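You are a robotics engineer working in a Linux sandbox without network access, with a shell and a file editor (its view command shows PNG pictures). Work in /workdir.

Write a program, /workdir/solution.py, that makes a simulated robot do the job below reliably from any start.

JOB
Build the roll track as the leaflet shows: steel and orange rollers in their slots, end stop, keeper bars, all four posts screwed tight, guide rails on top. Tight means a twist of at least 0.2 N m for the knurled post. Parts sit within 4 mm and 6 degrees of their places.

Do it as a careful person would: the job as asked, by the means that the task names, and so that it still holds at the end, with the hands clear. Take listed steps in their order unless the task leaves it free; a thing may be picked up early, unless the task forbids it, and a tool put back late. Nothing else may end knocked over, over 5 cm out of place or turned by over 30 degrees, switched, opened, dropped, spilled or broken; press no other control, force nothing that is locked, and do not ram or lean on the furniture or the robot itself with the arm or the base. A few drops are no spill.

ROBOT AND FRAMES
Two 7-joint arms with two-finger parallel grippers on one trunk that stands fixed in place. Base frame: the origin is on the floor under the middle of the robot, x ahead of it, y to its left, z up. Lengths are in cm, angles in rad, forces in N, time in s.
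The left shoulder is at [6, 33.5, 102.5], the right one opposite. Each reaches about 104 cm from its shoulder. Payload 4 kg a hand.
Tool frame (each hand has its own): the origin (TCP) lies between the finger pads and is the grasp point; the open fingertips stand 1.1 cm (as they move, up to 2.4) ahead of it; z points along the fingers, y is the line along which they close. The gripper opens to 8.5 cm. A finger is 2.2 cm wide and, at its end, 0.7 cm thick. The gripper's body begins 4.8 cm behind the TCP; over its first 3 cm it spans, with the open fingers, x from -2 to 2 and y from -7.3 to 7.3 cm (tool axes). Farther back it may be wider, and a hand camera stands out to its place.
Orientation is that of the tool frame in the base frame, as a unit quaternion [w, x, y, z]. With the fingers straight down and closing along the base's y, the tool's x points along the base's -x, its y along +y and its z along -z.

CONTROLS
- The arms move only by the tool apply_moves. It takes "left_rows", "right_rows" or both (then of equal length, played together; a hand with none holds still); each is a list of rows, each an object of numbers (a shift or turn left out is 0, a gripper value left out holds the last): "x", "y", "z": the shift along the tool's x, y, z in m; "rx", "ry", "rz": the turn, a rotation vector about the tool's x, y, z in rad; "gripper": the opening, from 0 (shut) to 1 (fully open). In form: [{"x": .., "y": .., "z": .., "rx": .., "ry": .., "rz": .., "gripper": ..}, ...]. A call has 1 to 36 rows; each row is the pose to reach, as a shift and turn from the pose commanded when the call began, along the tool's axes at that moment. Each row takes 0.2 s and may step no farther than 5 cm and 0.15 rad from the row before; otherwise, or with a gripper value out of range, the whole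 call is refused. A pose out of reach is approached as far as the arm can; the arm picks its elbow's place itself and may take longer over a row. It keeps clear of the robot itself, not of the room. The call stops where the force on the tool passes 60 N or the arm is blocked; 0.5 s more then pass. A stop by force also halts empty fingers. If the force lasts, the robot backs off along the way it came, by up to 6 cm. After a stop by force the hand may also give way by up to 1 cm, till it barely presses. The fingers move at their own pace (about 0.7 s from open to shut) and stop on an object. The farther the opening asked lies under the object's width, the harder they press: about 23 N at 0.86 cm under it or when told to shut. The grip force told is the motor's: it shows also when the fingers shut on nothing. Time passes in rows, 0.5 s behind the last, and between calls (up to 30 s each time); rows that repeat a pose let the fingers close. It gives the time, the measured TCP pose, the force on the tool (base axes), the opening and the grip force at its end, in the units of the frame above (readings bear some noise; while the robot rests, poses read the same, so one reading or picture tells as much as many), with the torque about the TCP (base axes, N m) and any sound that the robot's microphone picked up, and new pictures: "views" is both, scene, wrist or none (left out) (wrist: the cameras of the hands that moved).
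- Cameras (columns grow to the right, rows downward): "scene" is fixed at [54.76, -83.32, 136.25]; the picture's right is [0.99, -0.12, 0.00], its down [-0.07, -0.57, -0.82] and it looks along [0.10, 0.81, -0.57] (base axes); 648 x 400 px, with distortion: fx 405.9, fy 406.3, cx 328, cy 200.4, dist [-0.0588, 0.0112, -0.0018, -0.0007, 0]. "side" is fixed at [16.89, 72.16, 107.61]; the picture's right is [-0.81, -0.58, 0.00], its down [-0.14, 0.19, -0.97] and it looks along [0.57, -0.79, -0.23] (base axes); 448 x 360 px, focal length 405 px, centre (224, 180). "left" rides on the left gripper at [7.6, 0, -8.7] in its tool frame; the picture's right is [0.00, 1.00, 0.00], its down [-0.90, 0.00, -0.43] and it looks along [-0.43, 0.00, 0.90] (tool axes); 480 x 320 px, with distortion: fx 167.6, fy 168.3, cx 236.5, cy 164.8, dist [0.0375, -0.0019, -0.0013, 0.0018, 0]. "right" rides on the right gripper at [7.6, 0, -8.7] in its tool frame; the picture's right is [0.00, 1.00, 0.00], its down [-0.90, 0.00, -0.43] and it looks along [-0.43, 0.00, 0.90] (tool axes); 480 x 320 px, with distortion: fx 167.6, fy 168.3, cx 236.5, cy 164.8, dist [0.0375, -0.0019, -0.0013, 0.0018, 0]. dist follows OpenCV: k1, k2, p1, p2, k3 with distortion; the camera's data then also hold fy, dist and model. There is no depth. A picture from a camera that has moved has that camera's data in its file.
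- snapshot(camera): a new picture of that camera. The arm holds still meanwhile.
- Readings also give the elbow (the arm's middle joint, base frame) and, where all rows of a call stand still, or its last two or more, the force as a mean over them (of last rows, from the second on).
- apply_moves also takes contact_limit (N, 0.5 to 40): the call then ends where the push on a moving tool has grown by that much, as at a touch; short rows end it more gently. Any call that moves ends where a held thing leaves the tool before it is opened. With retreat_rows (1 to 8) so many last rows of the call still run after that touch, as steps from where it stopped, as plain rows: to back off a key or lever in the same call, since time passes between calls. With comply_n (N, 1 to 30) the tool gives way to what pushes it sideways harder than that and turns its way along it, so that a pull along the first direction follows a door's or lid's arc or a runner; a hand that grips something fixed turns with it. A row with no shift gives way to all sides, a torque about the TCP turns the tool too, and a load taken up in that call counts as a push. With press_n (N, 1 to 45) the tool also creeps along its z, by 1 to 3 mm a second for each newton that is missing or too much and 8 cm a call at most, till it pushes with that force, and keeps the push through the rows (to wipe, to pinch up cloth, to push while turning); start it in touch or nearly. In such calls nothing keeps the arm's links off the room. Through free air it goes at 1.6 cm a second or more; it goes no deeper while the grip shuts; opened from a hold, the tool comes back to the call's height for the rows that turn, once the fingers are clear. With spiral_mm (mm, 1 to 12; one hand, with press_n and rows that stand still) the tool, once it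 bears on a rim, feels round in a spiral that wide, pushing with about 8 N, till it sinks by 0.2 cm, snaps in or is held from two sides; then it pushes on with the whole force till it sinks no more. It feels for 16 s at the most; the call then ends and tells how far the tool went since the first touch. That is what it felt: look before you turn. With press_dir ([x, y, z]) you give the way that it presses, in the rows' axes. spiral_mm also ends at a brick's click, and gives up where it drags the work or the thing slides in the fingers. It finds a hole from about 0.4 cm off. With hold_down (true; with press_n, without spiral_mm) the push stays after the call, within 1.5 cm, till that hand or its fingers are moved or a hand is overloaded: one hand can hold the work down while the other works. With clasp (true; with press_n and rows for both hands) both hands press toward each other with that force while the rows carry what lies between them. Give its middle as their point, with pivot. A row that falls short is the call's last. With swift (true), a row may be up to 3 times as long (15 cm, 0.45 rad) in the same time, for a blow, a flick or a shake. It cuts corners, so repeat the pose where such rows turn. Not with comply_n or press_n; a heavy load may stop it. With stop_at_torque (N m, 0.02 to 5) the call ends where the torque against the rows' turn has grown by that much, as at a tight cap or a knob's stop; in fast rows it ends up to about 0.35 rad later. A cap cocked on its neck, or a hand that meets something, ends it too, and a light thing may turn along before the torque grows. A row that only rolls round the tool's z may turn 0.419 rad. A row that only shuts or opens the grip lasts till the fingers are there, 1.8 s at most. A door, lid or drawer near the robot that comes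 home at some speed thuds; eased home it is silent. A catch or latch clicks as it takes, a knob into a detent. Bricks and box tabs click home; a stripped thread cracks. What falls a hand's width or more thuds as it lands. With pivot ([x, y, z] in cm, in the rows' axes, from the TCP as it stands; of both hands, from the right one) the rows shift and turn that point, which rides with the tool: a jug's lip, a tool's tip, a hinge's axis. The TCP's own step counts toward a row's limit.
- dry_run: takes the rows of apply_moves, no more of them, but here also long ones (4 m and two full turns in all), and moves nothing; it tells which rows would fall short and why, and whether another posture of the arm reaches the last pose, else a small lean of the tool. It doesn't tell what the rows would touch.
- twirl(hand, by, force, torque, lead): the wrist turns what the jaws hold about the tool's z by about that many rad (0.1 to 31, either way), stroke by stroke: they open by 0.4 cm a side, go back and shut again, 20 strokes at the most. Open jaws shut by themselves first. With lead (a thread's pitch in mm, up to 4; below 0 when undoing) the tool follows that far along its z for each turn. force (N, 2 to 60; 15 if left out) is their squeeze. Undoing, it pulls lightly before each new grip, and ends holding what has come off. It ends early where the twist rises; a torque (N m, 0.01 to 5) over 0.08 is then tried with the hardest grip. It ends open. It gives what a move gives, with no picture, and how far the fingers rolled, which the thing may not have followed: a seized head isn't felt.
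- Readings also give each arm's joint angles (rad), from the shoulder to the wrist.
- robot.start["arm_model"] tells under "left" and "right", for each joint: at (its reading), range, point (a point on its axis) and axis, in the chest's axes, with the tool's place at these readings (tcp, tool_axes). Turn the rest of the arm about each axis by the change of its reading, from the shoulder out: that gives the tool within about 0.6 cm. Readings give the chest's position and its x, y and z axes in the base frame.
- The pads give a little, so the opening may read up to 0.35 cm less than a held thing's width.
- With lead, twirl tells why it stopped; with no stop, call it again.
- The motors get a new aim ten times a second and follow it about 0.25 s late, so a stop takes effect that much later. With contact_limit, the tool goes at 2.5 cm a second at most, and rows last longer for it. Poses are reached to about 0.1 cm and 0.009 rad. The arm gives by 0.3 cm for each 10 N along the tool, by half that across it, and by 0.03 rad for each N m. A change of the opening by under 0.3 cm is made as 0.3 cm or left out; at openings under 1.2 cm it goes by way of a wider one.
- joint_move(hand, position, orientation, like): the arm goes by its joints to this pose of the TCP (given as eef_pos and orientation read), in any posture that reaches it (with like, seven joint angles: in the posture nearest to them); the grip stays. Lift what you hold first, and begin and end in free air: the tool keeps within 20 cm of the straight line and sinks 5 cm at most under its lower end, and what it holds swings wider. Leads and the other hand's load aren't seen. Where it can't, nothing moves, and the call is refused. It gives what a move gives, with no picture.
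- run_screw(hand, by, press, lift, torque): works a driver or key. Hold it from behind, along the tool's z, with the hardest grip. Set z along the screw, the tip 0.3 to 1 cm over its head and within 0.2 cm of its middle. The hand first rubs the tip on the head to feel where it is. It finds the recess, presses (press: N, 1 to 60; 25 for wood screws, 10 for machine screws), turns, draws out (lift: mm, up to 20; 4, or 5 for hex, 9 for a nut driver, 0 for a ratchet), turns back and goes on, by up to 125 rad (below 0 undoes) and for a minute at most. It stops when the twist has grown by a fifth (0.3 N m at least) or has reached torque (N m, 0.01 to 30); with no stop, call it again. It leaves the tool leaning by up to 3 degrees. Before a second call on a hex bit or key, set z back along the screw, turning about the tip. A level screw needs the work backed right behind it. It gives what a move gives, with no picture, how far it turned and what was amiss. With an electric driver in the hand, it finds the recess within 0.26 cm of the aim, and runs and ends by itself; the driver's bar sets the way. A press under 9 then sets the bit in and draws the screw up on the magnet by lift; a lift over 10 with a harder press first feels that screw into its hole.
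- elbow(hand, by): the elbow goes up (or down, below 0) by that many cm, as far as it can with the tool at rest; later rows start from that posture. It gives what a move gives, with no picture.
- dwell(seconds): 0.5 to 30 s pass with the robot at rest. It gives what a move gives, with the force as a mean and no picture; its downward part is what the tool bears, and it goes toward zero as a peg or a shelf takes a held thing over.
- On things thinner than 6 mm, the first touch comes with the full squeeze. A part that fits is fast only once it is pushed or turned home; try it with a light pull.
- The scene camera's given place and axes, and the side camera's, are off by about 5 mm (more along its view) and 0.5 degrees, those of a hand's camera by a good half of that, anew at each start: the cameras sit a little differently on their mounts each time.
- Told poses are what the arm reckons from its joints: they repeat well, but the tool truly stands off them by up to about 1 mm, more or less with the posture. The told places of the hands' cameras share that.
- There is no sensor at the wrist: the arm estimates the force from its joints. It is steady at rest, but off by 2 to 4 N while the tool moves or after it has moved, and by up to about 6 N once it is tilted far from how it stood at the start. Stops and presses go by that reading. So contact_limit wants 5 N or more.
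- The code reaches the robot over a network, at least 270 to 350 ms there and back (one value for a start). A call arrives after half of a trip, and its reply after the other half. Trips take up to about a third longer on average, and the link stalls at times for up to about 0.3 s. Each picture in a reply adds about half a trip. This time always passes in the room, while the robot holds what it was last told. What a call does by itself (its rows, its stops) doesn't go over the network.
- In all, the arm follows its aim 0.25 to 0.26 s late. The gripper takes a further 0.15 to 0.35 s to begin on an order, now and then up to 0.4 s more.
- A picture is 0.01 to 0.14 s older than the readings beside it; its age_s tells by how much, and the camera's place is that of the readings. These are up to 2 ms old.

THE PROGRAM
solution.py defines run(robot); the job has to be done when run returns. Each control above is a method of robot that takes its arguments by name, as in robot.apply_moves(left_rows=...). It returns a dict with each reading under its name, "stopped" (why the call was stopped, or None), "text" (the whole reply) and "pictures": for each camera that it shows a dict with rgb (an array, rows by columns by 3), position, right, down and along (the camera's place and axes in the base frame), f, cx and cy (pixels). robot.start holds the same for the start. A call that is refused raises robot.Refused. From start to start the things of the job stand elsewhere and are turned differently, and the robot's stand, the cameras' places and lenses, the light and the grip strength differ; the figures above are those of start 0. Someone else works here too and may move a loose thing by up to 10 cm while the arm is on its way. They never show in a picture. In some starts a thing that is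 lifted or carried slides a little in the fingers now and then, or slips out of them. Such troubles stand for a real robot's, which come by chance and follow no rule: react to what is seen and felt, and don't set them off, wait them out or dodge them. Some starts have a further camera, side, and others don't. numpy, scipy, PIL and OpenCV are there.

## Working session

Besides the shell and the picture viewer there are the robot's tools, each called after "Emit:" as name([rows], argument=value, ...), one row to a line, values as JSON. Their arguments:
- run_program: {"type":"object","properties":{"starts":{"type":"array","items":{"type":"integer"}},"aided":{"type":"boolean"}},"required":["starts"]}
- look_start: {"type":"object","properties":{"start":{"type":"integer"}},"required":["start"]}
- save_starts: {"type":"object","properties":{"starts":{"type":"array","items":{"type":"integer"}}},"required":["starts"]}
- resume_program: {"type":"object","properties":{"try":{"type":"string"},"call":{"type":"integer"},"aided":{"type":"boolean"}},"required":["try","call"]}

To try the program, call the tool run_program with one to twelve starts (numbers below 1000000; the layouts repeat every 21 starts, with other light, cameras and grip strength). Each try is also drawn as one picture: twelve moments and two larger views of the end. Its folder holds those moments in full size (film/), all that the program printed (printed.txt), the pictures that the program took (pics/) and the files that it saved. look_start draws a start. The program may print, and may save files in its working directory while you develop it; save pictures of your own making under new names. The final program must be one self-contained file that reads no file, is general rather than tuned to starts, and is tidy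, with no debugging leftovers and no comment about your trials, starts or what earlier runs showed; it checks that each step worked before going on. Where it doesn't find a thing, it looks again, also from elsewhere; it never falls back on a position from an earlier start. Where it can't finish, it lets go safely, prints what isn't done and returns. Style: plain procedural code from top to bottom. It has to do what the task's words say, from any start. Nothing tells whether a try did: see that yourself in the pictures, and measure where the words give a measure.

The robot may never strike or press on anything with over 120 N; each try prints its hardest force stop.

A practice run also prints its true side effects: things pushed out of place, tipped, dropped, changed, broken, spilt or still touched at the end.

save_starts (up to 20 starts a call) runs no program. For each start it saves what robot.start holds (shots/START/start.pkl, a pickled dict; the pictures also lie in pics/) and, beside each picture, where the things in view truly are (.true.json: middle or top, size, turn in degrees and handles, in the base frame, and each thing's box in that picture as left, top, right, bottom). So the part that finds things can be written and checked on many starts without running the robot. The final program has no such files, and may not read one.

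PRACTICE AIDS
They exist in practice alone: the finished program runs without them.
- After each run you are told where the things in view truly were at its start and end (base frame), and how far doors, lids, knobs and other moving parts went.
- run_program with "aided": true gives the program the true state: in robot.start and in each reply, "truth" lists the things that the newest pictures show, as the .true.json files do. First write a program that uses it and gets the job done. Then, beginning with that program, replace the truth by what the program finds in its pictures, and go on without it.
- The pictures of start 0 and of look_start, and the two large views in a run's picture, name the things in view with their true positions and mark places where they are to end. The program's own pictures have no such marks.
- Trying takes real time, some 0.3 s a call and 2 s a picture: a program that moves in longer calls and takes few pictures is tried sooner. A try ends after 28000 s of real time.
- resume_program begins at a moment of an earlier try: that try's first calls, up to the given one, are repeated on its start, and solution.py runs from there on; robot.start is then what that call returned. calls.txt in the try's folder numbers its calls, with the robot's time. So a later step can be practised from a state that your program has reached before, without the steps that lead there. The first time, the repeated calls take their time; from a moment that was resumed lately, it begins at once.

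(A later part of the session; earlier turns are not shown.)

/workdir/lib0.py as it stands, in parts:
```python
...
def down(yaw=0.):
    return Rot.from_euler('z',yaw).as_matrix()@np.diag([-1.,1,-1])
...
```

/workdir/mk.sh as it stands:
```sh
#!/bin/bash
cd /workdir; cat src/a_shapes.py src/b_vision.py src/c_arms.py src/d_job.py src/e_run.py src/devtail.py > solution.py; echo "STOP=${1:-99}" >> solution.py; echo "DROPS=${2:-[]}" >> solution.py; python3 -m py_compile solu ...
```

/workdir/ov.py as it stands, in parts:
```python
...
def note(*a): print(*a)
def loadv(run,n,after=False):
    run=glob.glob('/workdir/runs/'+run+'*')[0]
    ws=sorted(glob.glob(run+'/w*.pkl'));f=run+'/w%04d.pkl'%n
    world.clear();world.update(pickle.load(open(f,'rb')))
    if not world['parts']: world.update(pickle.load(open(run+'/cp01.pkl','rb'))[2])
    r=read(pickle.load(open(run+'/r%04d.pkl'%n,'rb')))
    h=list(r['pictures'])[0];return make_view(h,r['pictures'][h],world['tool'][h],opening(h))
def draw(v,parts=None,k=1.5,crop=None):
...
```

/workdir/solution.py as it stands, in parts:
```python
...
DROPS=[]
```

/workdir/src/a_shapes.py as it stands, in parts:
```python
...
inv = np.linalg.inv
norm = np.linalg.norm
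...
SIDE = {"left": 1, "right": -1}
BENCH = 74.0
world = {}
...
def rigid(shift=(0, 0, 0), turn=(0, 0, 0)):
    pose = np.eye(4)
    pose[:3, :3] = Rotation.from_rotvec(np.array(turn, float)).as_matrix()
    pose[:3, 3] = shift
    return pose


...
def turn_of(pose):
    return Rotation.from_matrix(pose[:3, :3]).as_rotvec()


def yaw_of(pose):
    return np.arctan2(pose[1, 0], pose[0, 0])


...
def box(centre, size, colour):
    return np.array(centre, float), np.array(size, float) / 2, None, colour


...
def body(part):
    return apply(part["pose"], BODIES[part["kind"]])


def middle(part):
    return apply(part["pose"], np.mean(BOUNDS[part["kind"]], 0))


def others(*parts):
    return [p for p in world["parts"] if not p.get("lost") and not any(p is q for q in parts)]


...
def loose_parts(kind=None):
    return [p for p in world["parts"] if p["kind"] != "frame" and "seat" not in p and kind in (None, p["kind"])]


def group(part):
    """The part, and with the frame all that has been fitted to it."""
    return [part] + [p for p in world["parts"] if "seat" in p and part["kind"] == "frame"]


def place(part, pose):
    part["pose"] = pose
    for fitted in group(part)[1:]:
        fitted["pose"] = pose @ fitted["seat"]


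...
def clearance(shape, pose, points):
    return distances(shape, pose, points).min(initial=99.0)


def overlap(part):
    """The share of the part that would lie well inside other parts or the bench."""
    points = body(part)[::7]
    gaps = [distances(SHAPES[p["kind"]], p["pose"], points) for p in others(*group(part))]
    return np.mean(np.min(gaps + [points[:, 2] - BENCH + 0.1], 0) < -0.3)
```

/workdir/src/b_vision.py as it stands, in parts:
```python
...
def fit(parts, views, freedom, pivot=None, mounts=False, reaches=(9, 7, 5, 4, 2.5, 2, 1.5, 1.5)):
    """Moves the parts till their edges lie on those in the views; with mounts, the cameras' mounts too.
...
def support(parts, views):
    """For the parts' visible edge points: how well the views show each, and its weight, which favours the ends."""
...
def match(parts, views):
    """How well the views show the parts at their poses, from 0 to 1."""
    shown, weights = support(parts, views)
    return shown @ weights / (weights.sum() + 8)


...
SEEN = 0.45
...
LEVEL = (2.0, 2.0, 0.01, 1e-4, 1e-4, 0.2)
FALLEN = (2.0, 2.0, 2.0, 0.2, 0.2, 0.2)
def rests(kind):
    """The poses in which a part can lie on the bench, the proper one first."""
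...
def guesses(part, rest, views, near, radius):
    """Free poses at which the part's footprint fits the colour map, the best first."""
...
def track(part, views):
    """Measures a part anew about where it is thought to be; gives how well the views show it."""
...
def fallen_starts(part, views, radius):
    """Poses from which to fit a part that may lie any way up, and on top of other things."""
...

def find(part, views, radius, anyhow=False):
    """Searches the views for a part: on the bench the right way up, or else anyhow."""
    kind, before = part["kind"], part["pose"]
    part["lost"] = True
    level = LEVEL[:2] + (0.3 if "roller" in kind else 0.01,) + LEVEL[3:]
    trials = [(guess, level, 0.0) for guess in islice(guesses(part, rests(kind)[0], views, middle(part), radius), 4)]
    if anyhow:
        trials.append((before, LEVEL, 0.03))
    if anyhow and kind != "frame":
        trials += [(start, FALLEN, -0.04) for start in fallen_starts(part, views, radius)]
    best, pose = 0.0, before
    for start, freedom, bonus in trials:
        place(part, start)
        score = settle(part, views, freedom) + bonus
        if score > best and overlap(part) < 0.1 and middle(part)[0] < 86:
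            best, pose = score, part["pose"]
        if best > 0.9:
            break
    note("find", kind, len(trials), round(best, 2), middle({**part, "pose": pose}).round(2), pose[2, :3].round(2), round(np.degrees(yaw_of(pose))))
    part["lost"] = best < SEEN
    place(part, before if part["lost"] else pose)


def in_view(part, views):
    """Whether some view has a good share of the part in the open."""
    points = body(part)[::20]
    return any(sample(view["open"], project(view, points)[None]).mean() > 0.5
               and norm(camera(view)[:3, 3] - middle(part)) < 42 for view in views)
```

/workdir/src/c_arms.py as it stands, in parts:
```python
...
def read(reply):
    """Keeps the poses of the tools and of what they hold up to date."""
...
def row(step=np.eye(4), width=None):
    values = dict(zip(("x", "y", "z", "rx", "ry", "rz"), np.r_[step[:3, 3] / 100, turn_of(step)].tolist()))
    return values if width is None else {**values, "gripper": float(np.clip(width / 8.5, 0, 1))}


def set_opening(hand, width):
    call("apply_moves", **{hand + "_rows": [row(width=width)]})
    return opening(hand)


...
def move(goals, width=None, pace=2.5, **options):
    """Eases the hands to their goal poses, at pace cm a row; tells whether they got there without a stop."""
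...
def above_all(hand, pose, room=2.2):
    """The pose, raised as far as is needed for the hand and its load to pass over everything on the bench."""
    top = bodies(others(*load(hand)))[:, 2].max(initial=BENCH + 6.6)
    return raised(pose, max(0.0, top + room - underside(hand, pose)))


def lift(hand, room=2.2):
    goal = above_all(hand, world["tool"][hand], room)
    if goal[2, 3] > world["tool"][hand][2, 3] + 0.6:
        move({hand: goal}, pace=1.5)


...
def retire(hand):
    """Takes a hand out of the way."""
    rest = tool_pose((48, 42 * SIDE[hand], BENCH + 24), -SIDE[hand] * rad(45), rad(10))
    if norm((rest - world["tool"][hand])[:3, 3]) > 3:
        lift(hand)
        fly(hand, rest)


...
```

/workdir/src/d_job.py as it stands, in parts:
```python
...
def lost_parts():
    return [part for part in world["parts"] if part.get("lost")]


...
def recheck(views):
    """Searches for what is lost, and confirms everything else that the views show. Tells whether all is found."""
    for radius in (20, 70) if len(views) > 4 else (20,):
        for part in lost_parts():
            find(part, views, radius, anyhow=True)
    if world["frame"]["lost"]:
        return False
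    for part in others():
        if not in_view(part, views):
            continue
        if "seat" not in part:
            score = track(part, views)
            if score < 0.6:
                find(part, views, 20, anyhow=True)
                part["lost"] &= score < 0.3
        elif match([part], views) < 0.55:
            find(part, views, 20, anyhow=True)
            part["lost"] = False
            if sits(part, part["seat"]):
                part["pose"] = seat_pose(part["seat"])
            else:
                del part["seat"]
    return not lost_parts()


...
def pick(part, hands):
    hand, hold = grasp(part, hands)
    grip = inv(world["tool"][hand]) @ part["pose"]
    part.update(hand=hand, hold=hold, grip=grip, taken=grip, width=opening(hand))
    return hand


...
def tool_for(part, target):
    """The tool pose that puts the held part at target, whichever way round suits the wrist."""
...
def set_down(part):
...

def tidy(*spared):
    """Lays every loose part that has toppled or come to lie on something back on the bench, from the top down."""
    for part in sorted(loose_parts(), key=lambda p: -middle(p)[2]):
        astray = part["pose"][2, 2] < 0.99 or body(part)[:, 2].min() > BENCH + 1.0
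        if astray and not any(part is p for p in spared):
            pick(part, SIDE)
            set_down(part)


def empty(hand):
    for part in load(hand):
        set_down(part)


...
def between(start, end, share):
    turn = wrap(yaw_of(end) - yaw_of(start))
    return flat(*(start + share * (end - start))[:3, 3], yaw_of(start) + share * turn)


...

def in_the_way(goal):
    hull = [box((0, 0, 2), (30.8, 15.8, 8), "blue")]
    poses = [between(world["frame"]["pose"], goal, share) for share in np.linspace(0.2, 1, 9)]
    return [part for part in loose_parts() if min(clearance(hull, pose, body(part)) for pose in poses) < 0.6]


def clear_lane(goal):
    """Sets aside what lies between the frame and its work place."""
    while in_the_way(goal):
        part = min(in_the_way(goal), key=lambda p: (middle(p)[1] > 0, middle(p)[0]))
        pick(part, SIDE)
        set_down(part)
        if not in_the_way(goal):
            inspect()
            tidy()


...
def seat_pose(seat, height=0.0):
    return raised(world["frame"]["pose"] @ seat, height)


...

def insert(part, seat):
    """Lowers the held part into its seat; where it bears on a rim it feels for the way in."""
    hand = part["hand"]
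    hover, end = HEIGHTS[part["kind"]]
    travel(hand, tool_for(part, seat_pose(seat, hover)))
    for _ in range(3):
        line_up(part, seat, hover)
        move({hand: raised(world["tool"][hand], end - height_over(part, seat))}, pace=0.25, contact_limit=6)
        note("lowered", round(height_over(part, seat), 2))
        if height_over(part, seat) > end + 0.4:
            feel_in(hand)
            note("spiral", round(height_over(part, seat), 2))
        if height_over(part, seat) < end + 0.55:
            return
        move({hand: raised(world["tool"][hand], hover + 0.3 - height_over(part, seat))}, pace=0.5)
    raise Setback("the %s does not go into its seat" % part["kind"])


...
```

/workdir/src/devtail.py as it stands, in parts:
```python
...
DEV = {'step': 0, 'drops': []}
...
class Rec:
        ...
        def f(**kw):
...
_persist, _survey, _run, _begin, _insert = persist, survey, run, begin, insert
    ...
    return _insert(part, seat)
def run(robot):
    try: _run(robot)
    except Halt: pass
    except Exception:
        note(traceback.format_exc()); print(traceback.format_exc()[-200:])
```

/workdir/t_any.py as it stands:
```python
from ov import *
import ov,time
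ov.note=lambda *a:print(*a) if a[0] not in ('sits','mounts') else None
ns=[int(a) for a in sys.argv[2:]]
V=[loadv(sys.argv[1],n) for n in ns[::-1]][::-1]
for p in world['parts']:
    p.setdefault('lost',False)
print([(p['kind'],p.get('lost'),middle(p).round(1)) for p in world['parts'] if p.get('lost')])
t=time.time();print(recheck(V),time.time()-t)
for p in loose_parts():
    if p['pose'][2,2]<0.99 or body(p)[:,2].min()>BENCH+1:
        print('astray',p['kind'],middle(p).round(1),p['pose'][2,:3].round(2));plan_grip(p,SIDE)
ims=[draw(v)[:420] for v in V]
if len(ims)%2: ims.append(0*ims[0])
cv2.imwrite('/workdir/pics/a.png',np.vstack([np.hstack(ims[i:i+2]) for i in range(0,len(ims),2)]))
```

```bash
cd /workdir; grep -n "== step\|SETBACK\|^find\|SLID\|^sits" runs/015_start30/log.txt | cut -c1-130 | sed -n '16,130p'
```

```text
31:== step 1 install_next ['steel roller'] after call 14
115:find steel roller 32 0.62 [ 75.78 -30.48  77.92] [-0.32  0.    0.95] -1
124:find post 53 0.77 [ 61.29 -36.68  76.51] [-0.06 -0.17  0.98] 0
135:SETBACK the fingers missed the steel roller
143:find steel roller 32 0.73 [ 76.09 -30.99  76.39] [-0.  0.  1.] 6
218:sits steel roller 0.08 [-0.01 -0.01]
219:== step 2 install_next ['steel roller'] after call 134
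253:sits steel roller 0.07 [0.02 0.02]
254:== step 3 install_next ['steel roller'] after call 155
287:sits steel roller 0.06 [0.01 0.01]
288:== step 4 install_next ['orange roller'] after call 175
322:sits orange roller 0.07 [0.01 0.01]
323:== step 5 install_next ['orange roller'] after call 196
357:sits orange roller 0.11 [0. 0.]
358:== step 6 install_next ['end stop'] after call 217
393:sits end stop 0.06 [0.01 0.01]
394:== step 7 install_next ['keeper bar'] after call 239
427:sits keeper bar 0.07 [-0. -0.]
428:== step 8 install_next ['keeper bar'] after call 259
448:SLID
453:SLID
469:sits keeper bar 0.12 [0.01 0.01]
470:== step 9 install_next ['post'] after call 283
482:SETBACK the post slipped out of the fingers
489:find post 68 0.89 [63.22 42.64 75.06] [-0.96  0.06 -0.27] -148
491:find steel roller 38 0.59 [61.8  -2.03 79.97] [0.01 0.18 0.98] 1
492:sits steel roller 2.3 [1.86 1.94]
496:sits steel roller 2.32 [1.88 1.95]
502:SETBACK the steel roller is not where it was
509:find steel roller 38 0.48 [61.77 -4.56 79.64] [ 0.11 -0.06  0.99] -1
512:find steel roller 38 0.54 [61.75 -4.55 79.63] [ 0.11 -0.06  0.99] -1
515:sits steel roller 0.45 [1.07 2.13]
525:SETBACK the fingers missed the steel roller
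533:find steel roller 38 0.55 [61.74 -4.69 79.63] [ 0.11 -0.06  0.99] -1
536:find steel roller 38 0.54 [61.71 -4.72 79.63] [ 0.11 -0.06  0.99] -2
539:sits steel roller 0.64 [1.07 2.13]
549:SETBACK the fingers missed the steel roller
557:find steel roller 38 0.48 [61.72 -4.75 79.62] [ 0.11 -0.06  0.99] -2
560:find steel roller 38 0.48 [61.7  -4.74 79.62] [ 0.11 -0.06  0.99] -2
563:sits steel roller 0.67 [1.08 2.14]
573:SETBACK the fingers missed the steel roller
581:find steel roller 38 0.52 [61.81 -4.72 79.62] [ 0.11 -0.06  0.99] -2
584:find steel roller 38 0.52 [61.77 -4.71 79.62] [ 0.11 -0.06  0.99] -2
587:sits steel roller 0.62 [1.09 2.14]
597:SETBACK the fingers missed the steel roller
605:find steel roller 38 0.51 [61.84 -4.74 79.62] [ 0.11 -0.06  0.99] -2
608:find steel roller 38 0.51 [61.79 -4.73 79.61] [ 0.11 -0.06  0.99] -2
611:sits steel roller 0.62 [1.09 2.15]
621:SETBACK the fingers missed the steel roller
629:find steel roller 38 0.51 [62.06 -4.14 78.56] [ 0.09 -0.1   0.99] 2
632:find steel roller 38 0.57 [62.09 -4.15 78.55] [ 0.09 -0.1   0.99] 3
635:sits steel roller 0.4 [0.14 0.99]
650:SLID
669:SLID
676:SETBACK the post does not yet lie as it should
683:find post 51 0.92 [58.04 50.51 77.  ] [ 0. -0.  1.] 0
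684:find steel roller 38 0.65 [61.75  7.05 78.87] [-0.09 -0.01  1.  ] -1
685:sits steel roller 0.74 [1.29 0.44]
686:find keeper bar 64 0.71 [54.93  3.88 85.49] [0.15 0.   0.99] -89
687:sits keeper bar 2.66 [5.79 7.3 ]
691:sits steel roller 0.72 [1.3  0.45]
704:SETBACK the fingers missed the keeper bar
711:find keeper bar 70 0.75 [55.34  1.13 80.1 ] [-0.08 -0.    1.  ] 93
714:find keeper bar 70 0.78 [66.72  0.87 85.2 ] [0.28 0.94 0.17] 106
715:sits keeper bar 4.24 [8.06 5.22]
719:sits steel roller 0.38 [1.3  0.45]
730:SETBACK the fingers missed the keeper bar
```

View /workdir/runs/015_start30/film.png

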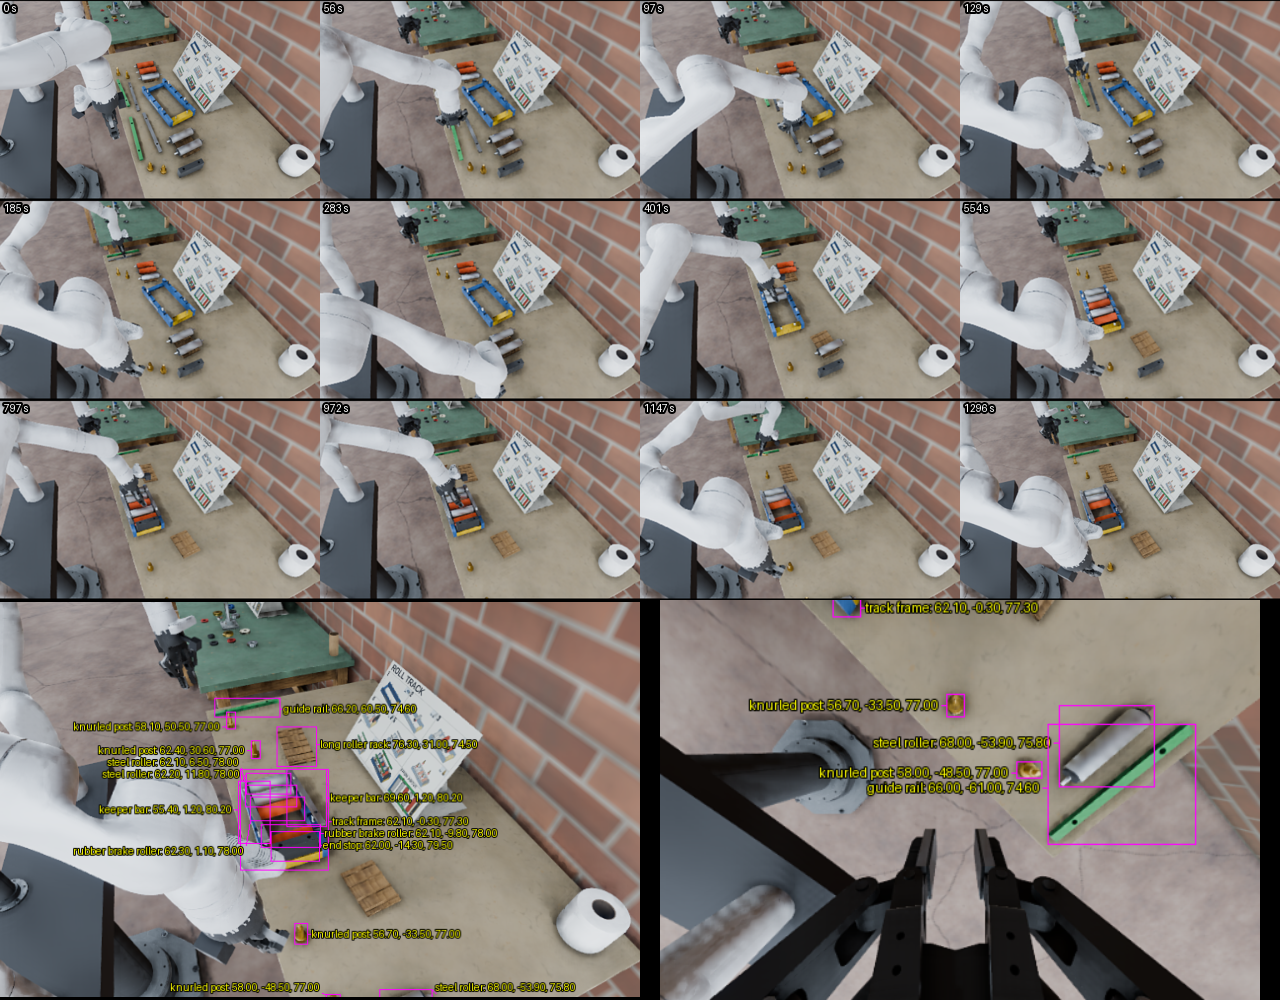

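```bash
cd /workdir && sed -n '105,126p;476,497p' runs/015_start30/log.txt | cut -c1-150
```

```text
 #68 190s apply_moves  l n5 [65.16, 55.02, 79.76] F[0.4, -0.8, -1.6] w2.65 J0.1,0.5 
 #69 191s apply_moves  l n4 [65.15, 55.0, 85.3] F[-1.5, 0.2, -2.0] w2.65 J0.1,0.5 
 #70 196s apply_moves  l n17 [65.88, 22.21, 94.08] F[-0.3, 1.1, -0.9] w2.65 J-0.3,1.4 r n17 [66.07, -22.15, 93.99] F[-0.4, 0.0, -0.1] w2.65 J-0.4,1.3 
 #71 197s apply_moves {'views': 'wrist'} l n1 [65.89, 22.22, 94.1] F[-0.6, 0.7, -0.9] w2.65 J-0.3,1.4 
 #72 198s apply_moves {'views': 'wrist'} r n1 [66.05, -22.17, 94.02] F[-0.4, -0.1, -0.2] w2.65 J-0.4,1.3 
 #73 202s apply_moves  l n17 [62.66, 19.97, 93.92] F[-0.5, 0.9, 0.2] w2.65 J0.2,-0.2 r n17 [62.66, -20.01, 93.91] F[1.6, -1.4, 0.3] w2.65 J0.1,-0.3 
 #74 203s apply_moves {'views': 'wrist'} l n1 [62.66, 19.97, 93.96] F[-0.3, 0.9, 0.3] w2.65 J0.2,-0.2 
 #75 204s apply_moves {'views': 'wrist'} r n1 [62.66, -20.03, 93.9] F[1.4, -1.5, 0.4] w2.65 J0.1,-0.3 
track frame 0.9 [-0.03 -0.01 -0.  ] 0.03
track steel roller 0.55 [-0.07  0.02 -0.  ] 0.08
find steel roller 32 0.62 [ 75.78 -30.48  77.92] [-0.32  0.    0.95] -1
track steel roller 0.63 [-0.03  0.02 -0.  ] -0.0
track steel roller 0.62 [ 0.   -0.01  0.  ] -0.01
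track orange roller 0.8 [-0.05 -0.03 -0.  ] 0.15
track orange roller 0.81 [-0.05 -0.02 -0.  ] -0.08
track end stop 0.8 [-0.    0.04 -0.  ] -0.02
track post 0.82 [ 0.   -0.06 -0.  ] 0.01
track post 0.8 [ 0.05 -0.18 -0.  ] 0.0
track post 0.55 [-0.07 -0.01 -0.  ] -0.34
find post 53 0.77 [ 61.29 -36.68  76.51] [-0.06 -0.17  0.98] 0
plan steel roller right -1.26 5.2 [ 75.5  -30.48  79.51] -1 None
 #76 222s apply_moves  l n11 [47.82, 42.19, 98.9] F[0.1, -0.4, -0.5] w2.65 J-0.2,1.2 
plan post left -1.61 4.2 [57.4  36.15 77.05] -42 None
 #287 702s apply_moves  l n2 [57.38, 36.1, 86.66] F[-1.5, 0.4, 0.4] w4.21 J0.2,0.9 
 #288 706s apply_moves {'contact_limit': 8} l n20 [57.41, 36.19, 77.01] F[-0.6, 0.1, 0.9] w4.21 J0.2,1.0 
 #289 708s apply_moves  l n1 [57.43, 36.17, 77.06] F[-0.6, -0.9, 0.9] w2.60 J0.2,1.0 
 #290 710s apply_moves  l n7 [57.35, 36.1, 86.43] F[-0.1, -0.1, -0.4] w0.00 J0.2,0.9 stopped in row 6 (left hand): the held t
   TEXT stopped in row 6 (left hand): the held thing left the tool; the commanded pose is now the measured one
SETBACK the post slipped out of the fingers
 #291 713s apply_moves  l n9 [49.67, 24.07, 94.92] F[-0.9, 0.4, -0.3] w8.51 J0.5,-0.1 
 #292 714s apply_moves {'views': 'wrist'} l n1 [49.67, 24.05, 94.93] F[-0.4, 0.2, -0.1] w8.51 J0.5,-0.1 
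 #293 717s apply_moves  l n8 [41.56, 42.08, 94.94] F[-0.5, -1.2, -0.6] w8.51 J0.6,0.6 
 #294 718s apply_moves {'views': 'wrist'} l n1 [41.59, 42.04, 94.92] F[-0.8, -1.5, -0.6] w8.51 J0.6,0.6 
 #295 722s apply_moves  l n17 [56.06, 50.4, 94.91] F[-1.4, 0.5, -0.8] w8.51 J0.3,2.2 
 #296 723s apply_moves {'views': 'wrist'} l n1 [56.01, 50.35, 94.94] F[-1.5, 1.0, -0.3] w8.51 J0.3,2.2 
find post 68 0.89 [63.22 42.64 75.06] [-0.96  0.06 -0.27] -148
track frame 0.78 [-0.01  0.1   0.  ] -0.02
find steel roller 38 0.59 [61.8  -2.03 79.97] [0.01 0.18 0.98] 1
sits steel roller 2.3 [1.86 1.94]
track guide rail 0.96 [0.01 0.01 0.  ] -0.05
track post 0.94 [ 0.01  0.02 -0.  ] -0.05
track post 0.93 [-0.02 -0.06 -0.  ] 0.46
sits steel roller 2.32 [1.88 1.95]
plan steel roller right -0.58 5.2 [61.21 -2.32 81.42] -2 None
```

```bash
cd /workdir && cat > t_col.py <<'EOF'
from ov import *
import ov
ov.note=lambda *a:None
ims=[]
for a in sys.argv[2:]:
    v=loadv(sys.argv[1],int(a))
    im=draw(v)[:400]
    c=v['colours'];m=np.dstack([c['blue']+c['steel'],c['steel']+c['brass'],c['orange']+c['brass']+c['steel']]).clip(0,1)*255
    ims.append(np.hstack([im,cv2.resize(m.astype('u1'),None,fx=1.5,fy=1.5)[:400]]))
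    print(a,[(p['kind'][:5],round(match([p],[v]),2),len(support([p],[v])[0])) for p in others() if in_view(p,[v])])
cv2.imwrite('/workdir/pics/a.png',np.vstack(ims))
EOF
python3 t_col.py 015_start30 72 75 292
```

```text
72 [('frame', np.float64(0.89), 252), ('steel', np.float64(0.62), 112)]
75 [('frame', np.float64(0.9), 342), ('steel', np.float64(0.61), 110), ('steel', np.float64(0.6), 123), ('end s', np.float64(0.81), 66), ('post', np.float64(0.53), 42)]
292 [('frame', np.float64(0.83), 72), ('steel', np.float64(0.42), 36), ('steel', np.float64(0.79), 69), ('steel', np.float64(0.8), 73), ('orang', np.float64(0.86), 68), ('keepe', np.float64(0.84), 73), ('keepe', np.float64(0.69), 94), ('post', np.float64(0.82), 36)]
```

View /workdir/pics/a.png

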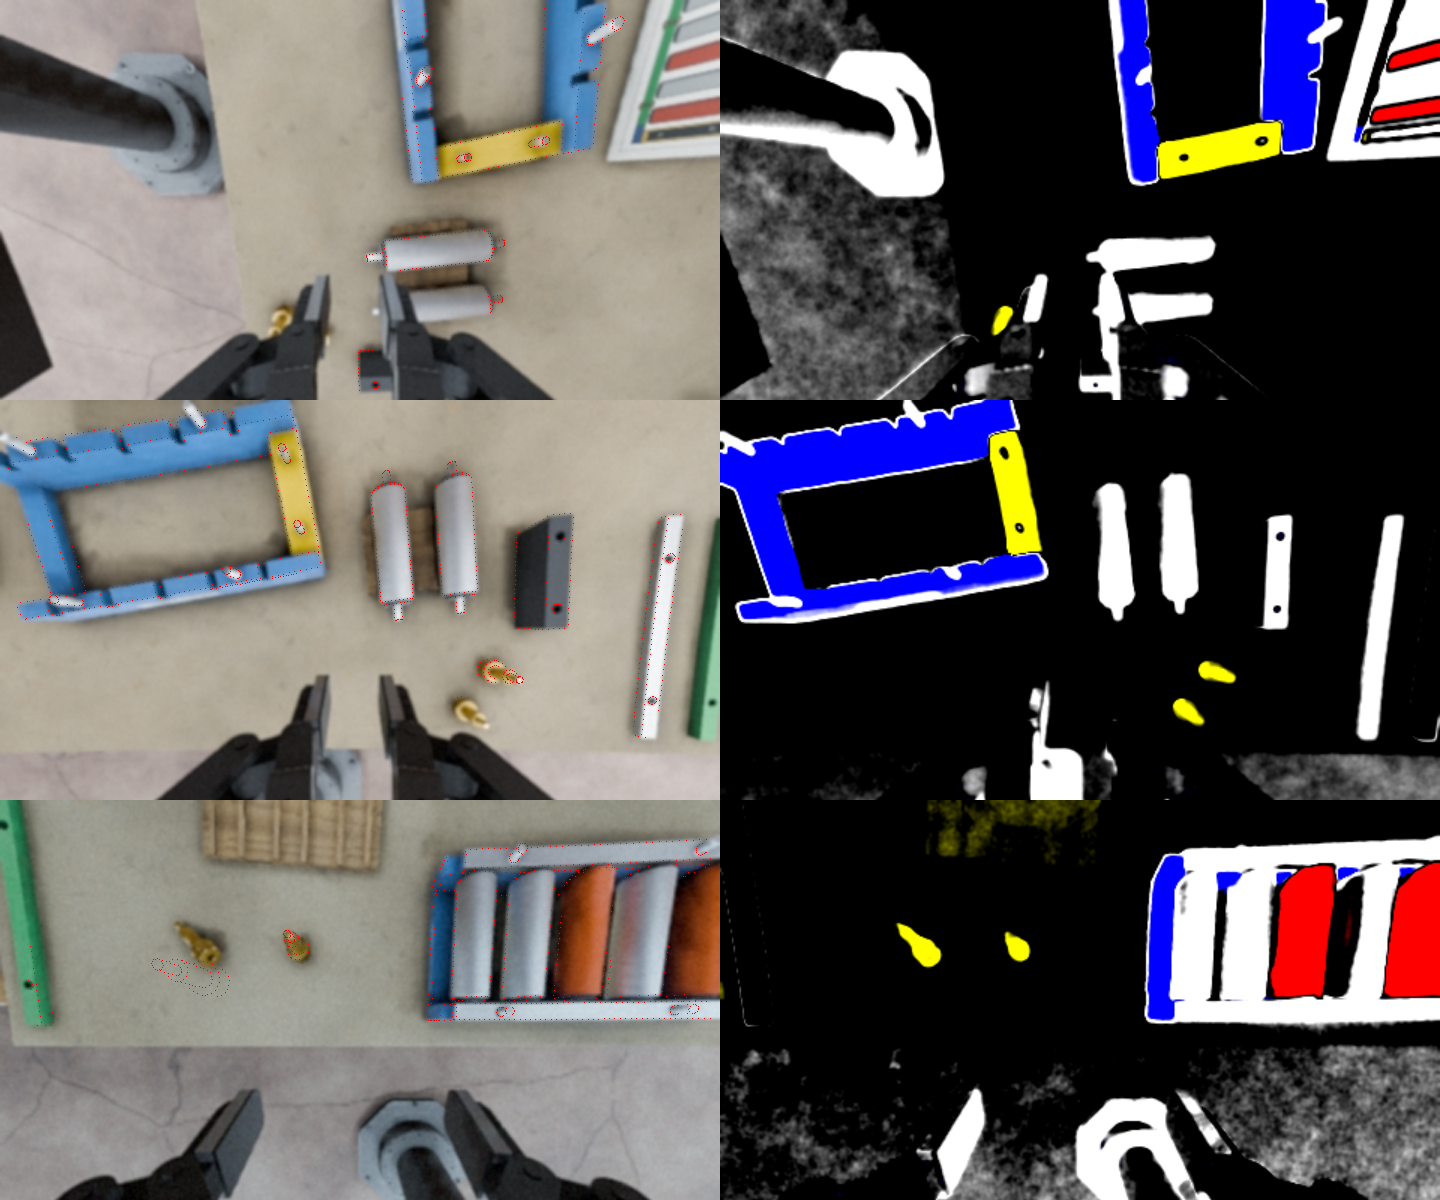

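```bash
cd /workdir && cat > t_dbg.py <<'EOF'
from ov import *
import ov,time
ov.note=lambda *a:None
def trial(run,ns,kind,at):
    V=[loadv(run,n) for n in ns[::-1]][::-1]
    for p in world['parts']: p.setdefault('lost',False)
    p=min([q for q in world['parts'] if q['kind']==kind],key=lambda q:norm(middle(q)[:2]-at));p['lost']=True
    before=p['pose'];seen={}
    T=[(before,LEVEL,'B')]+[(g,LEVEL,'L') for g in islice(guesses(p,rests(kind)[0],V,middle(p),20),4)]+[(s,FALLEN,'F') for s in fallen_starts(p,V,20)]
    for s,fr,t in T:
        place(p,s);a=fit([p],V,fr,rigid(middle(p)));m=match([p],V)
        if overlap(p)<0.1: seen[t,tuple((middle(p)*1.5).round())]=(round(m,2),round(a,2),t,middle(p).round(1),p['pose'][2,:3].round(2))
    print(run,ns,kind)
    L=sorted(seen.values(),key=lambda s:-s[0])
    for s in L[:3]+[s for s in L[3:] if s[2]!='F'][:2]: print('  ',*s)
trial('015_start30',[71,72,74,75],'steel roller',(76,-31))
trial('015_start30',[71,72,74,75],'post',(61,-36.6))
trial('015_start30',[292,294,296],'steel roller',(62,-4))
trial('015_start30',[292,294,296],'post',(57,36))
trial('014_start30',[62,64],'keeper bar',(64,38))
EOF
time python3 t_dbg.py
```

```text
015_start30 [71, 72, 74, 75] steel roller
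   0.66 0.4 F [ 75.8 -30.5  77.9] [-0.32  0.    0.95]
   0.63 0.37 L [ 75.9 -31.2  76.3] [ 0. -0.  1.]
   0.58 0.31 F [ 76.  -31.3  76.5] [0.05 0.01 1.  ]
   0.55 0.67 B [ 75.9 -31.1  76.3] [-0.  0.  1.]
   0.28 0.28 L [ 73.5 -31.4  76.4] [0. 0. 1.]
015_start30 [71, 72, 74, 75] post
   0.8 0.52 F [ 61.4 -36.3  77.2] [-0.08 -0.18  0.98]
   0.79 0.38 F [ 60.8 -38.   74.3] [-0.86  0.01 -0.51]
   0.78 0.38 F [ 61.  -37.6  75. ] [-0.86  0.03 -0.52]
   0.7 0.42 L [ 61.6 -35.9  77. ] [-0.  0.  1.]
   0.55 0.6 B [ 61.3 -36.6  77. ] [-0. -0.  1.]
015_start30 [292, 294, 296] steel roller
   0.65 0.33 F [61.7 -1.9 80.1] [-0.01  0.12  0.99]
   0.63 0.38 F [61.8 -2.5 79.6] [0.01 0.06 1.  ]
   0.63 0.29 F [61.4  0.4 82.5] [-0.05  0.03  1.  ]
   0.4 0.47 B [61.9 -4.2 78.1] [0. 0. 1.]
   0.34 0.28 L [62.4 -5.6 76.4] [0. 0. 1.]
015_start30 [292, 294, 296] post
   0.93 0.49 F [63.2 42.6 75.1] [-0.96  0.06 -0.27]
   0.92 0.55 F [63.2 42.6 75. ] [-0.98  0.01 -0.22]
   0.72 0.31 F [62.8 42.4 75.8] [-0.89  0.04 -0.46]
   0.39 0.27 L [62.2 41.2 77. ] [0. 0. 1.]
   0.13 0.2 L [63.4 43.3 77. ] [ 0. -0.  1.]
014_start30 [62, 64] keeper bar
   0.94 0.47 F [63.6 32.6 76.8] [-0.19  0.76  0.62]
   0.92 0.4 F [63.7 32.5 76.9] [-0.17  0.84  0.51]
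   0.8 0.42 F [63.9 32.4 77.1] [-0.08  0.95  0.29]
   0.75 0.37 L [63.8 32.5 74.5] [0. 0. 1.]
   0.5 0.3 L [65.9 29.9 74.5] [ 0. -0.  1.]
real	0m35.557s
user	0m32.669s
sys	0m1.248s
```

```bash
cd /workdir && python3 - <<'EOF'
s=open('/workdir/src/b_vision.py').read()
old=s[s.index('def find(part'):s.index('def in_view')]
new='''def find(part, views, radius, anyhow=False):
    """Searches the views for a part: on the bench the right way up, or else anyhow."""
    kind, before = part["kind"], part["pose"]
    part["lost"] = True
    level = LEVEL[:2] + (0.3 if "roller" in kind else 0.01,) + LEVEL[3:]
    trials = [(guess, level) for guess in islice(guesses(part, rests(kind)[0], views, middle(part), radius), 4)]
    if anyhow:
        trials.append((before, LEVEL))
    if anyhow and kind != "frame":
        trials += [(start, FALLEN) for start in fallen_starts(part, views, radius)]
    best, pose = 0.0, before
    for start, freedom in trials:
        place(part, start)
        agreement = fit(group(part), views, freedom, rigid(middle(part)))
        score = match(group(part), views)
        merit = score + 2 * agreement - 0.25 * (freedom is FALLEN)
        if merit > best and score > SEEN and overlap(part) < 0.1 and middle(part)[0] < 86:
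            best, pose = merit, part["pose"]
        if best > 2.0:
            break
    note("find", kind, len(trials), round(best, 2), middle({**part, "pose": pose}).round(2), pose[2, :3].round(2), round(np.degrees(yaw_of(pose))))
    part["lost"] = best == 0
    place(part, pose)


'''
s=s.replace(old,new)
open('/workdir/src/b_vision.py','w').write(s)
EOF
cat > t_seat.py <<'EOF'
from ov import *
import ov,re
ov.note=lambda *a:None
for run in sys.argv[1:]:
    ns=[int(f[-8:-4]) for f in sorted(glob.glob(glob.glob('runs/'+run+'*')[0]+'/r0*.pkl'))]
    groups=[ns[-8:-4]] if run!='015_start30' else [[292,294,296]]
    for g in groups:
        V=[loadv(run,n) for n in g]
        print(run,g,*['%s:%.2f/%d'%(p['kind'][0],support([p],V)[0].mean(),len(support([p],V)[0])) for p in group(world['frame'])[1:] if len(support([p],V)[0])])
EOF
python3 t_seat.py 015_start5 015_start41 015_start30; grep -n "== step 1[5-9]" -A14 runs/015_start5/log.txt | cut -c1-170
```

```text
015_start5 [401, 402, 404, 405] s:0.80/226 s:0.71/213 s:0.91/187 o:0.85/209 o:0.90/173 e:0.76/112 k:0.62/173 k:0.52/118 g:0.93/260 g:1.00/280 p:0.92/66 p:0.86/71 p:0.89/48 p:0.91/45
015_start41 [398, 399, 401, 402] s:0.82/211 s:0.55/209 s:0.93/181 o:0.87/202 o:0.79/207 e:0.74/97 k:0.50/111 k:0.68/179 g:0.92/269 g:0.98/257 p:0.90/46 p:0.89/47 p:0.83/38 p:0.81/82
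015_start30 [292, 294, 296] s:0.51/36 s:0.88/69 s:0.81/87 o:0.74/19 o:0.96/68 k:0.87/73 k:0.65/106
669:== step 15 inspect [] after call 399
670- #400 1484s apply_moves  l n11 [65.95, 22.18, 94.03] F[-0.7, 1.3, 1.8] w0.00 J-0.4,1.4 r n11 [66.06, -22.15, 94.04] F[1.6, 2.6, 0.2] w0.00 J-0.5,1.3 
671- #401 1485s apply_moves {'views': 'wrist'} l n1 [65.95, 22.23, 94.02] F[-1.0, 1.3, 1.9] w0.00 J-0.4,1.4 
672- #402 1486s apply_moves {'views': 'wrist'} r n1 [66.07, -22.11, 94.04] F[1.4, 2.5, 0.0] w0.00 J-0.5,1.3 
673- #403 1491s apply_moves  l n17 [62.71, 20.03, 93.98] F[0.7, 1.3, 1.8] w0.00 J0.2,-0.3 r n17 [62.74, -20.02, 93.93] F[0.1, 1.2, 1.0] w0.00 J0.1,-0.3 
674- #404 1492s apply_moves {'views': 'wrist'} l n1 [62.71, 20.02, 93.98] F[0.6, 1.3, 1.8] w0.00 J0.2,-0.3 
675- #405 1493s apply_moves {'views': 'wrist'} r n1 [62.74, -20.03, 93.9] F[0.3, 1.2, 0.9] w0.00 J0.1,-0.3 
676-track frame 0.84 [-0.03 -0.01 -0.01] -0.03
677:== step 16 push_frame_back [] after call 405
678- #406 1504s apply_moves  l n7 [50.18, 11.41, 91.17] F[3.1, 1.3, 1.7] w0.00 J0.6,-0.6 r n7 [49.77, -11.97, 91.19] F[0.8, 2.8, 1.1] w0.00 J0.6,-0.8 
679- #407 1505s apply_moves {'views': 'wrist'} l n1 [50.22, 11.41, 91.18] F[3.1, 1.2, 1.7] w0.00 J0.6,-0.6 
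680- #408 1506s apply_moves {'views': 'wrist'} r n1 [49.79, -12.0, 91.2] F[0.8, 2.7, 1.1] w0.00 J0.6,-0.8 
681-track frame 0.86 [ 0.    0.   -0.02] 0.06
682- #409 1514s apply_moves {'contact_limit': 8} l n27 [50.17, 11.48, 78.08] F[0.3, 1.5, 2.6] w0.00 J0.5,-0.7 r n27 [49.9, -12.04, 78.09] F[0.9, 1.4, 2.9] w0.00 J0.6,-0.9
683- #410 1516s apply_moves  l n6 [51.72, 11.35, 78.15] F[0.7, 1.3, 3.2] w0.00 J0.5,-0.7 r n6 [51.3, -12.09, 78.23] F[0.6, 1.6, 0.8] w0.00 J0.6,-0.8 
684- #411 1523s apply_moves  l n34 [60.8, 11.96, 78.22] F[-14.4, 0.1, 7.1] w0.00 J0.3,-0.6 r n34 [59.58, -11.25, 78.2] F[-16.2, 2.1, 8.1] w0.00 J0.4,-0.9 
685- #412 1524s apply_moves  l n3 [59.61, 12.32, 78.03] F[1.0, 1.2, 2.3] w0.00 J0.4,-0.6 r n3 [58.4, -11.42, 77.98] F[0.1, 2.0, 1.5] w0.00 J0.5,-0.9 
686- #413 1527s apply_moves  l n9 [58.68, 12.16, 91.25] F[2.0, 1.7, 0.0] w0.00 J0.2,-0.6 r n9 [57.5, -11.29, 91.14] F[0.2, 1.9, 1.3] w0.00 J0.4,-0.8 
687- #414 1528s apply_moves {'views': 'wrist'} l n1 [58.68, 12.17, 91.2] F[1.9, 1.9, -0.1] w0.00 J0.2,-0.6 
688- #415 1529s apply_moves {'views': 'wrist'} r n1 [57.49, -11.28, 91.14] F[0.1, 2.0, 1.1] w0.00 J0.4,-0.8 
689-track frame 0.84 [-1.22 -0.32 -0.02] 0.03
690- #416 1540s apply_moves  l n14 [47.74, 42.16, 98.92] F[0.5, 1.7, 0.1] w0.00 J-0.8,0.9 
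691- #417 1543s apply_moves  r n14 [47.98, -42.14, 98.88] F[0.0, 2.8, 1.2] w0.00 J-0.7,1.0 
```

```bash
cd /workdir && python3 - <<'EOF'
s=open('/workdir/src/d_job.py').read()
old=s[s.index('    for part in others():\n        if not in_view'):s.index('    return not lost_parts()')]
new='''    for part in others():
        if "seat" in part:
            shown, _ = support([part], views)
            if len(shown) > 30 and shown.mean() < 0.2:
                del part["seat"]
                find(part, views, 20, anyhow=True)
        elif in_view(part, views):
            score = track(part, views)
            if score < 0.5:
                find(part, views, 20, anyhow=True)
                part["lost"] &= score < 0.3
'''
s=s.replace(old,new)
old=s[s.index('def tidy('):s.index('def empty(')]
new='''def in_the_frame(part, pose):
    """Whether a part lies within the room that the frame takes at this pose."""
    return clearance([box((0, 0, 2), (30.8, 15.8, 8), "blue")], pose, body(part)) < 0.6


def tidy(*spared):
    """Lays every loose part that has toppled or come to lie on the work back on the bench, from the top down."""
    for part in sorted(loose_parts(), key=lambda p: -middle(p)[2]):
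        astray = (part["pose"][2, 2] < 0.99 or body(part)[:, 2].min() > BENCH + 1.0
                  or in_the_frame(part, world["frame"]["pose"]))
        if astray and not any(part is p for p in spared):
            pick(part, SIDE)
            set_down(part)


'''
s=s.replace(old,new)
old=s[s.index('def in_the_way('):s.index('def clear_lane(')]
new='''def in_the_way(goal):
    poses = [between(world["frame"]["pose"], goal, share) for share in np.linspace(0.2, 1, 9)]
    return [part for part in loose_parts() if any(in_the_frame(part, pose) for pose in poses)]


'''
s=s.replace(old,new)
open('/workdir/src/d_job.py','w').write(s)
s=open('/workdir/src/devtail.py').read()
old=s[s.index('def insert(part, seat):'):s.index('def run(robot):')]
new='''def insert(part, seat):
    """drop test: lets the part fall on its way to the seat"""
    rng = np.random.default_rng([DEV['step'], SEED, int(abs(world['home'][0, 3]) * 10)])
    chance, s = rng.random(), min(1.0, 1.15 * rng.random())
    if chance < DROPS.get(part['kind'].split()[-1], 0) and DEV['step'] not in DEV['drops']:
        DEV['drops'].append(DEV['step']); hand = part['hand']
        retire('left' if hand == 'right' else 'right')
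        lift(hand); a = world['tool'][hand]; b = above_all(hand, tool_for(part, seat_pose(seat, 2)))
        w = inv(a) @ b
        move({hand: a @ rigid(w[:3, 3] * s, turn_of(w) * s)})
        note('DROP TEST', part['kind'], round(s, 2), middle(part).round(1))
        world['robot'].apply_moves(**{hand + '_rows': [row(width=part['width'] + 1.0)]})
        set_opening(hand, 0)
    return _insert(part, seat)
'''
s=s.replace(old,new)
open('/workdir/src/devtail.py','w').write(s)
EOF
sed -i 's/echo "DROPS=${2:-\[\]}"/echo "DROPS=dict(${2}); SEED=${3:-0}"/' mk.sh; cat mk.sh; python3 t_any.py 015_start30 292 294 296 | grep -v "^track\|^along"; python3 t_any.py 015_start30 71 72 74 75 | grep -v "^along"; python3 t_any.py 014_start30 62 64 | grep -v "^track\|^along"; python3 t_off.py 014_start21 014_start33 014_start58 014_start61
```

```text
#!/bin/bash
cd /workdir; cat src/a_shapes.py src/b_vision.py src/c_arms.py src/d_job.py src/e_run.py src/devtail.py > solution.py; echo "STOP=${1:-99}" >> solution.py; echo "DROPS=dict(${2}); SEED=${3:-0}" >> solution.py; python3 -m py_compile solution.py
[('post', True, array([57.3, 36.1, 86.4]))]
find post 68 1.76 [63.22 42.62 74.99] [-0.98 -0.03 -0.22] -126
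True 13.380985975265503
astray post [63.2 42.6 75. ] [-0.98 -0.03 -0.22]
plan post left -1.59 7.6 [63.41 42.87 76.39] -43 (45, 0, 0)
[]
track frame 0.9 [-0.03 -0.01 -0.  ] 0.03
track steel roller 0.55 [-0.07  0.02 -0.  ] 0.08
track steel roller 0.63 [-0.03  0.02 -0.  ] -0.0
track steel roller 0.62 [ 0.   -0.01  0.  ] -0.01
track orange roller 0.8 [-0.05 -0.03 -0.  ] 0.15
track orange roller 0.81 [-0.05 -0.02 -0.  ] -0.08
track end stop 0.8 [-0.    0.04 -0.  ] -0.02
track post 0.82 [ 0.   -0.06 -0.  ] 0.01
track post 0.8 [ 0.05 -0.18 -0.  ] 0.0
track post 0.55 [-0.07 -0.01 -0.  ] -0.34
True 3.7460694313049316
[('keeper bar', True, array([64.4, 38.2, 83. ]))]
find keeper bar 58 2.08 [63.68 32.47 76.53] [-0.18  0.1   0.98] 129
find steel roller 32 0.67 [77.06 22.68 78.1 ] [0.29 0.03 0.96] -2
True 9.193918228149414
astray steel roller [77.1 22.7 78.1] [0.29 0.03 0.96]
plan steel roller left -1.2 5.2 [76.06 22.66 79.35] -3 None
astray keeper bar [63.7 32.5 76.5] [-0.18  0.1   0.98]
plan keeper bar left -1.44 3.2 [62.11 34.79 78.37] -50 None
014_start21 survey 16s [61.  1. 74.] ['keeper bar', 'keeper bar', 'guide rail', 'guide rail']
 recheck True 4s
  fram:l-1.1 stee:r-1.3 stee:r-1.3 stee:l-1.3 oran:l-1.3 oran:l-1.4 end :r-1.4 keep:l-1.3 keep:r-1.3 guid:r-1.4 guid:l-1.4 post:r-1.5 post:r-1.6 post:l-1.6 post:l-1.5 11s
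014_start33 survey 13s [61.  -0.9 74. ] ['keeper bar', 'keeper bar', 'guide rail', 'guide rail']
 recheck True 3s
  fram:r-1.1 stee:r-1.0 stee:r-1.3 stee:l-1.2 oran:l-1.3 oran:l-1.4 end :r-1.5 keep:l-1.3 keep:r-1.3 guid:r-1.4 guid:l-1.4 post:r-1.5 post:l-1.5 post:r-1.6 post:l-1.6 12s
014_start58 survey 15s [60.8  1.  74. ] ['keeper bar', 'keeper bar', 'guide rail', 'guide rail']
 recheck True 5s
  fram:l-1.1 stee:r-1.3 stee:r-1.3 stee:l-1.3 oran:l-1.4 oran:l-1.4 end :r-1.6 keep:r-1.3 keep:l-1.3 guid:r-1.4 guid:l-1.4 post:r-1.5 post:r-1.6 post:l-1.5 post:l-1.6 11s
014_start61 survey 18s [61.  -0.6 74. ] ['keeper bar', 'keeper bar', 'guide rail', 'guide rail']
 recheck True 4s
  fram:r-1.1 stee:r-1.2 stee:l-1.2 stee:r-1.3 oran:l-1.3 oran:l-1.3 end :r-1.5 keep:l-1.3 keep:r-1.2 guid:l-1.4 guid:r-1.4 post:r-1.6 post:r-1.4 post:l-1.6 post:l-1.5 12s
```

```bash
cd /workdir && sed -i "s/^quiet=.*/quiet=('track','sits','plan','mounts')/; s/^ov.note=.*/ov.note=lambda *a:print(a[1][:4],a[3],end='; ') if a[0]=='find' else None/" t_off.py && sed -i '/^    t=time.time();print(. recheck/,$d' t_off.py && time python3 t_off.py 014_start21 014_start30 014_start31 014_start33 014_start34 014_start37 014_start40 014_start41 014_start51 014_start54 014_start58 014_start61 012_start4 012_start5 012_start6 012_start7 | cut -c1-230
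```

```text
fram 1.28; keep 1.76; keep 1.66; guid 1.65; guid 1.61; stee 2.11; stee 2.06; stee 1.8; oran 2.06; oran 1.93; end  2.37; post 2.07; post 1.85; post 1.73; post 1.64; 014_start21 survey 16s [61.  1. 74.] ['keeper bar', 'keeper bar', 
fram 1.38; keep 2.22; keep 1.78; guid 2.16; guid 1.75; stee 1.91; stee 1.85; stee 1.85; oran 2.04; oran 2.01; end  2.25; post 1.9; post 1.9; post 1.78; post 1.78; 014_start30 survey 16s [60.8  0.1 74. ] ['keeper bar', 'keeper bar'
fram 1.57; keep 2.2; keep 2.09; guid 2.24; guid 2.12; stee 1.79; stee 1.78; stee 1.7; oran 2.02; oran 2.01; end  2.18; post 1.84; post 1.84; post 1.83; post 1.7; 014_start31 survey 15s [61.  -0.1 74. ] ['keeper bar', 'keeper bar',
fram 1.9; keep 2.58; keep 2.33; guid 2.44; guid 2.55; stee 2.15; stee 2.15; stee 2.15; oran 2.2; oran 2.25; end  2.52; post 2.07; post 2.02; post 1.96; post 1.92; 014_start33 survey 14s [61.  -0.9 74. ] ['keeper bar', 'keeper bar'
fram 1.57; keep 2.11; keep 1.62; guid 2.12; guid 1.64; stee 2.14; stee 2.1; stee 1.96; oran 2.19; oran 2.07; end  2.55; post 2.09; post 2.12; post 1.94; post 1.88; 014_start34 survey 15s [61.3  0.7 74. ] ['keeper bar', 'keeper bar
fram 1.56; keep 1.99; keep 1.74; guid 2.06; guid 1.73; stee 2.09; stee 1.98; stee 1.87; oran 2.16; oran 2.13; end  2.52; post 2.06; post 1.93; post 1.79; post 1.73; 014_start37 survey 16s [60.8  1.  74. ] ['keeper bar', 'keeper ba
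fram 1.01; keep 1.35; keep 1.34; guid 1.5; guid 1.36; stee 2.01; stee 1.96; stee 1.39; oran 2.22; oran 1.99; end  1.34; post 2.03; post 1.96; post 1.88; post 1.84; 014_start40 survey 17s [61.  -0.7 74. ] ['keeper bar', 'keeper bar
fram 1.26; keep 1.97; keep 1.62; guid 1.94; guid 1.79; stee 2.19; stee 2.07; stee 1.94; oran 2.15; oran 2.17; end  2.64; post 2.06; post 2.05; post 2.14; post 1.92; 014_start41 survey 16s [61.   0.8 74. ] ['keeper bar', 'keeper ba
fram 1.86; keep 2.1; keep 2.36; guid 2.18; guid 2.5; stee 2.14; stee 2.05; stee 1.93; oran 2.09; oran 2.09; end  2.52; post 2.01; post 1.99; post 1.86; post 1.8; 014_start51 survey 16s [61. -0. 74.] ['keeper bar', 'keeper bar', 'g
fram 1.81; keep 2.1; keep 2.32; guid 2.5; guid 1.97; stee 2.19; stee 2.24; stee 1.99; oran 2.17; oran 2.16; end  2.64; post 2.09; post 2.05; post 2.08; post 1.95; 014_start54 survey 15s [61.  -0.9 74. ] ['keeper bar', 'keeper bar'
fram 1.49; keep 2.03; keep 1.66; guid 2.09; guid 1.86; stee 2.17; stee 2.11; stee 1.85; oran 2.13; oran 2.15; end  2.58; post 2.04; post 1.96; post 1.83; post 1.68; 014_start58 survey 15s [60.8  1.  74. ] ['keeper bar', 'keeper ba
fram 1.22; keep 1.69; keep 1.41; guid 1.7; guid 1.67; stee 2.04; stee 1.96; stee 1.94; oran 2.06; oran 1.92; end  2.37; post 2.1; post 2.0; post 1.8; post 1.72; 014_start61 survey 16s [61.  -0.6 74. ] ['keeper bar', 'keeper bar', 
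fram 1.61; keep 2.07; keep 1.89; guid 2.07; guid 2.06; stee 2.1; stee 2.25; stee 1.95; oran 2.17; oran 2.12; end  0.0; post 2.06; post 2.03; post 1.88; post 1.88; Traceback (most recent call last):
  File "/workdir/t_off.py", line 13, in <module>
    t=time.time();survey();g=work_place();print(name,'survey %.0fs'%(time.time()-t),g[:3,3].round(1),[p['kind'] for p in in_the_way(g)])
                  ~~~~~~^^
  File "<string>", line 792, in survey
  File "/workdir/t_off.py", line 12, in <lambda>
    it=iter([V[i:i+2] for i in range(0,8,2)]);ov.look_with_both=lambda s:next(it);ov.swing=lambda *a:0
                                                                         ~~~~^^^^
StopIteration

real	3m23.408s
user	4m21.775s
sys	0m3.666s
```

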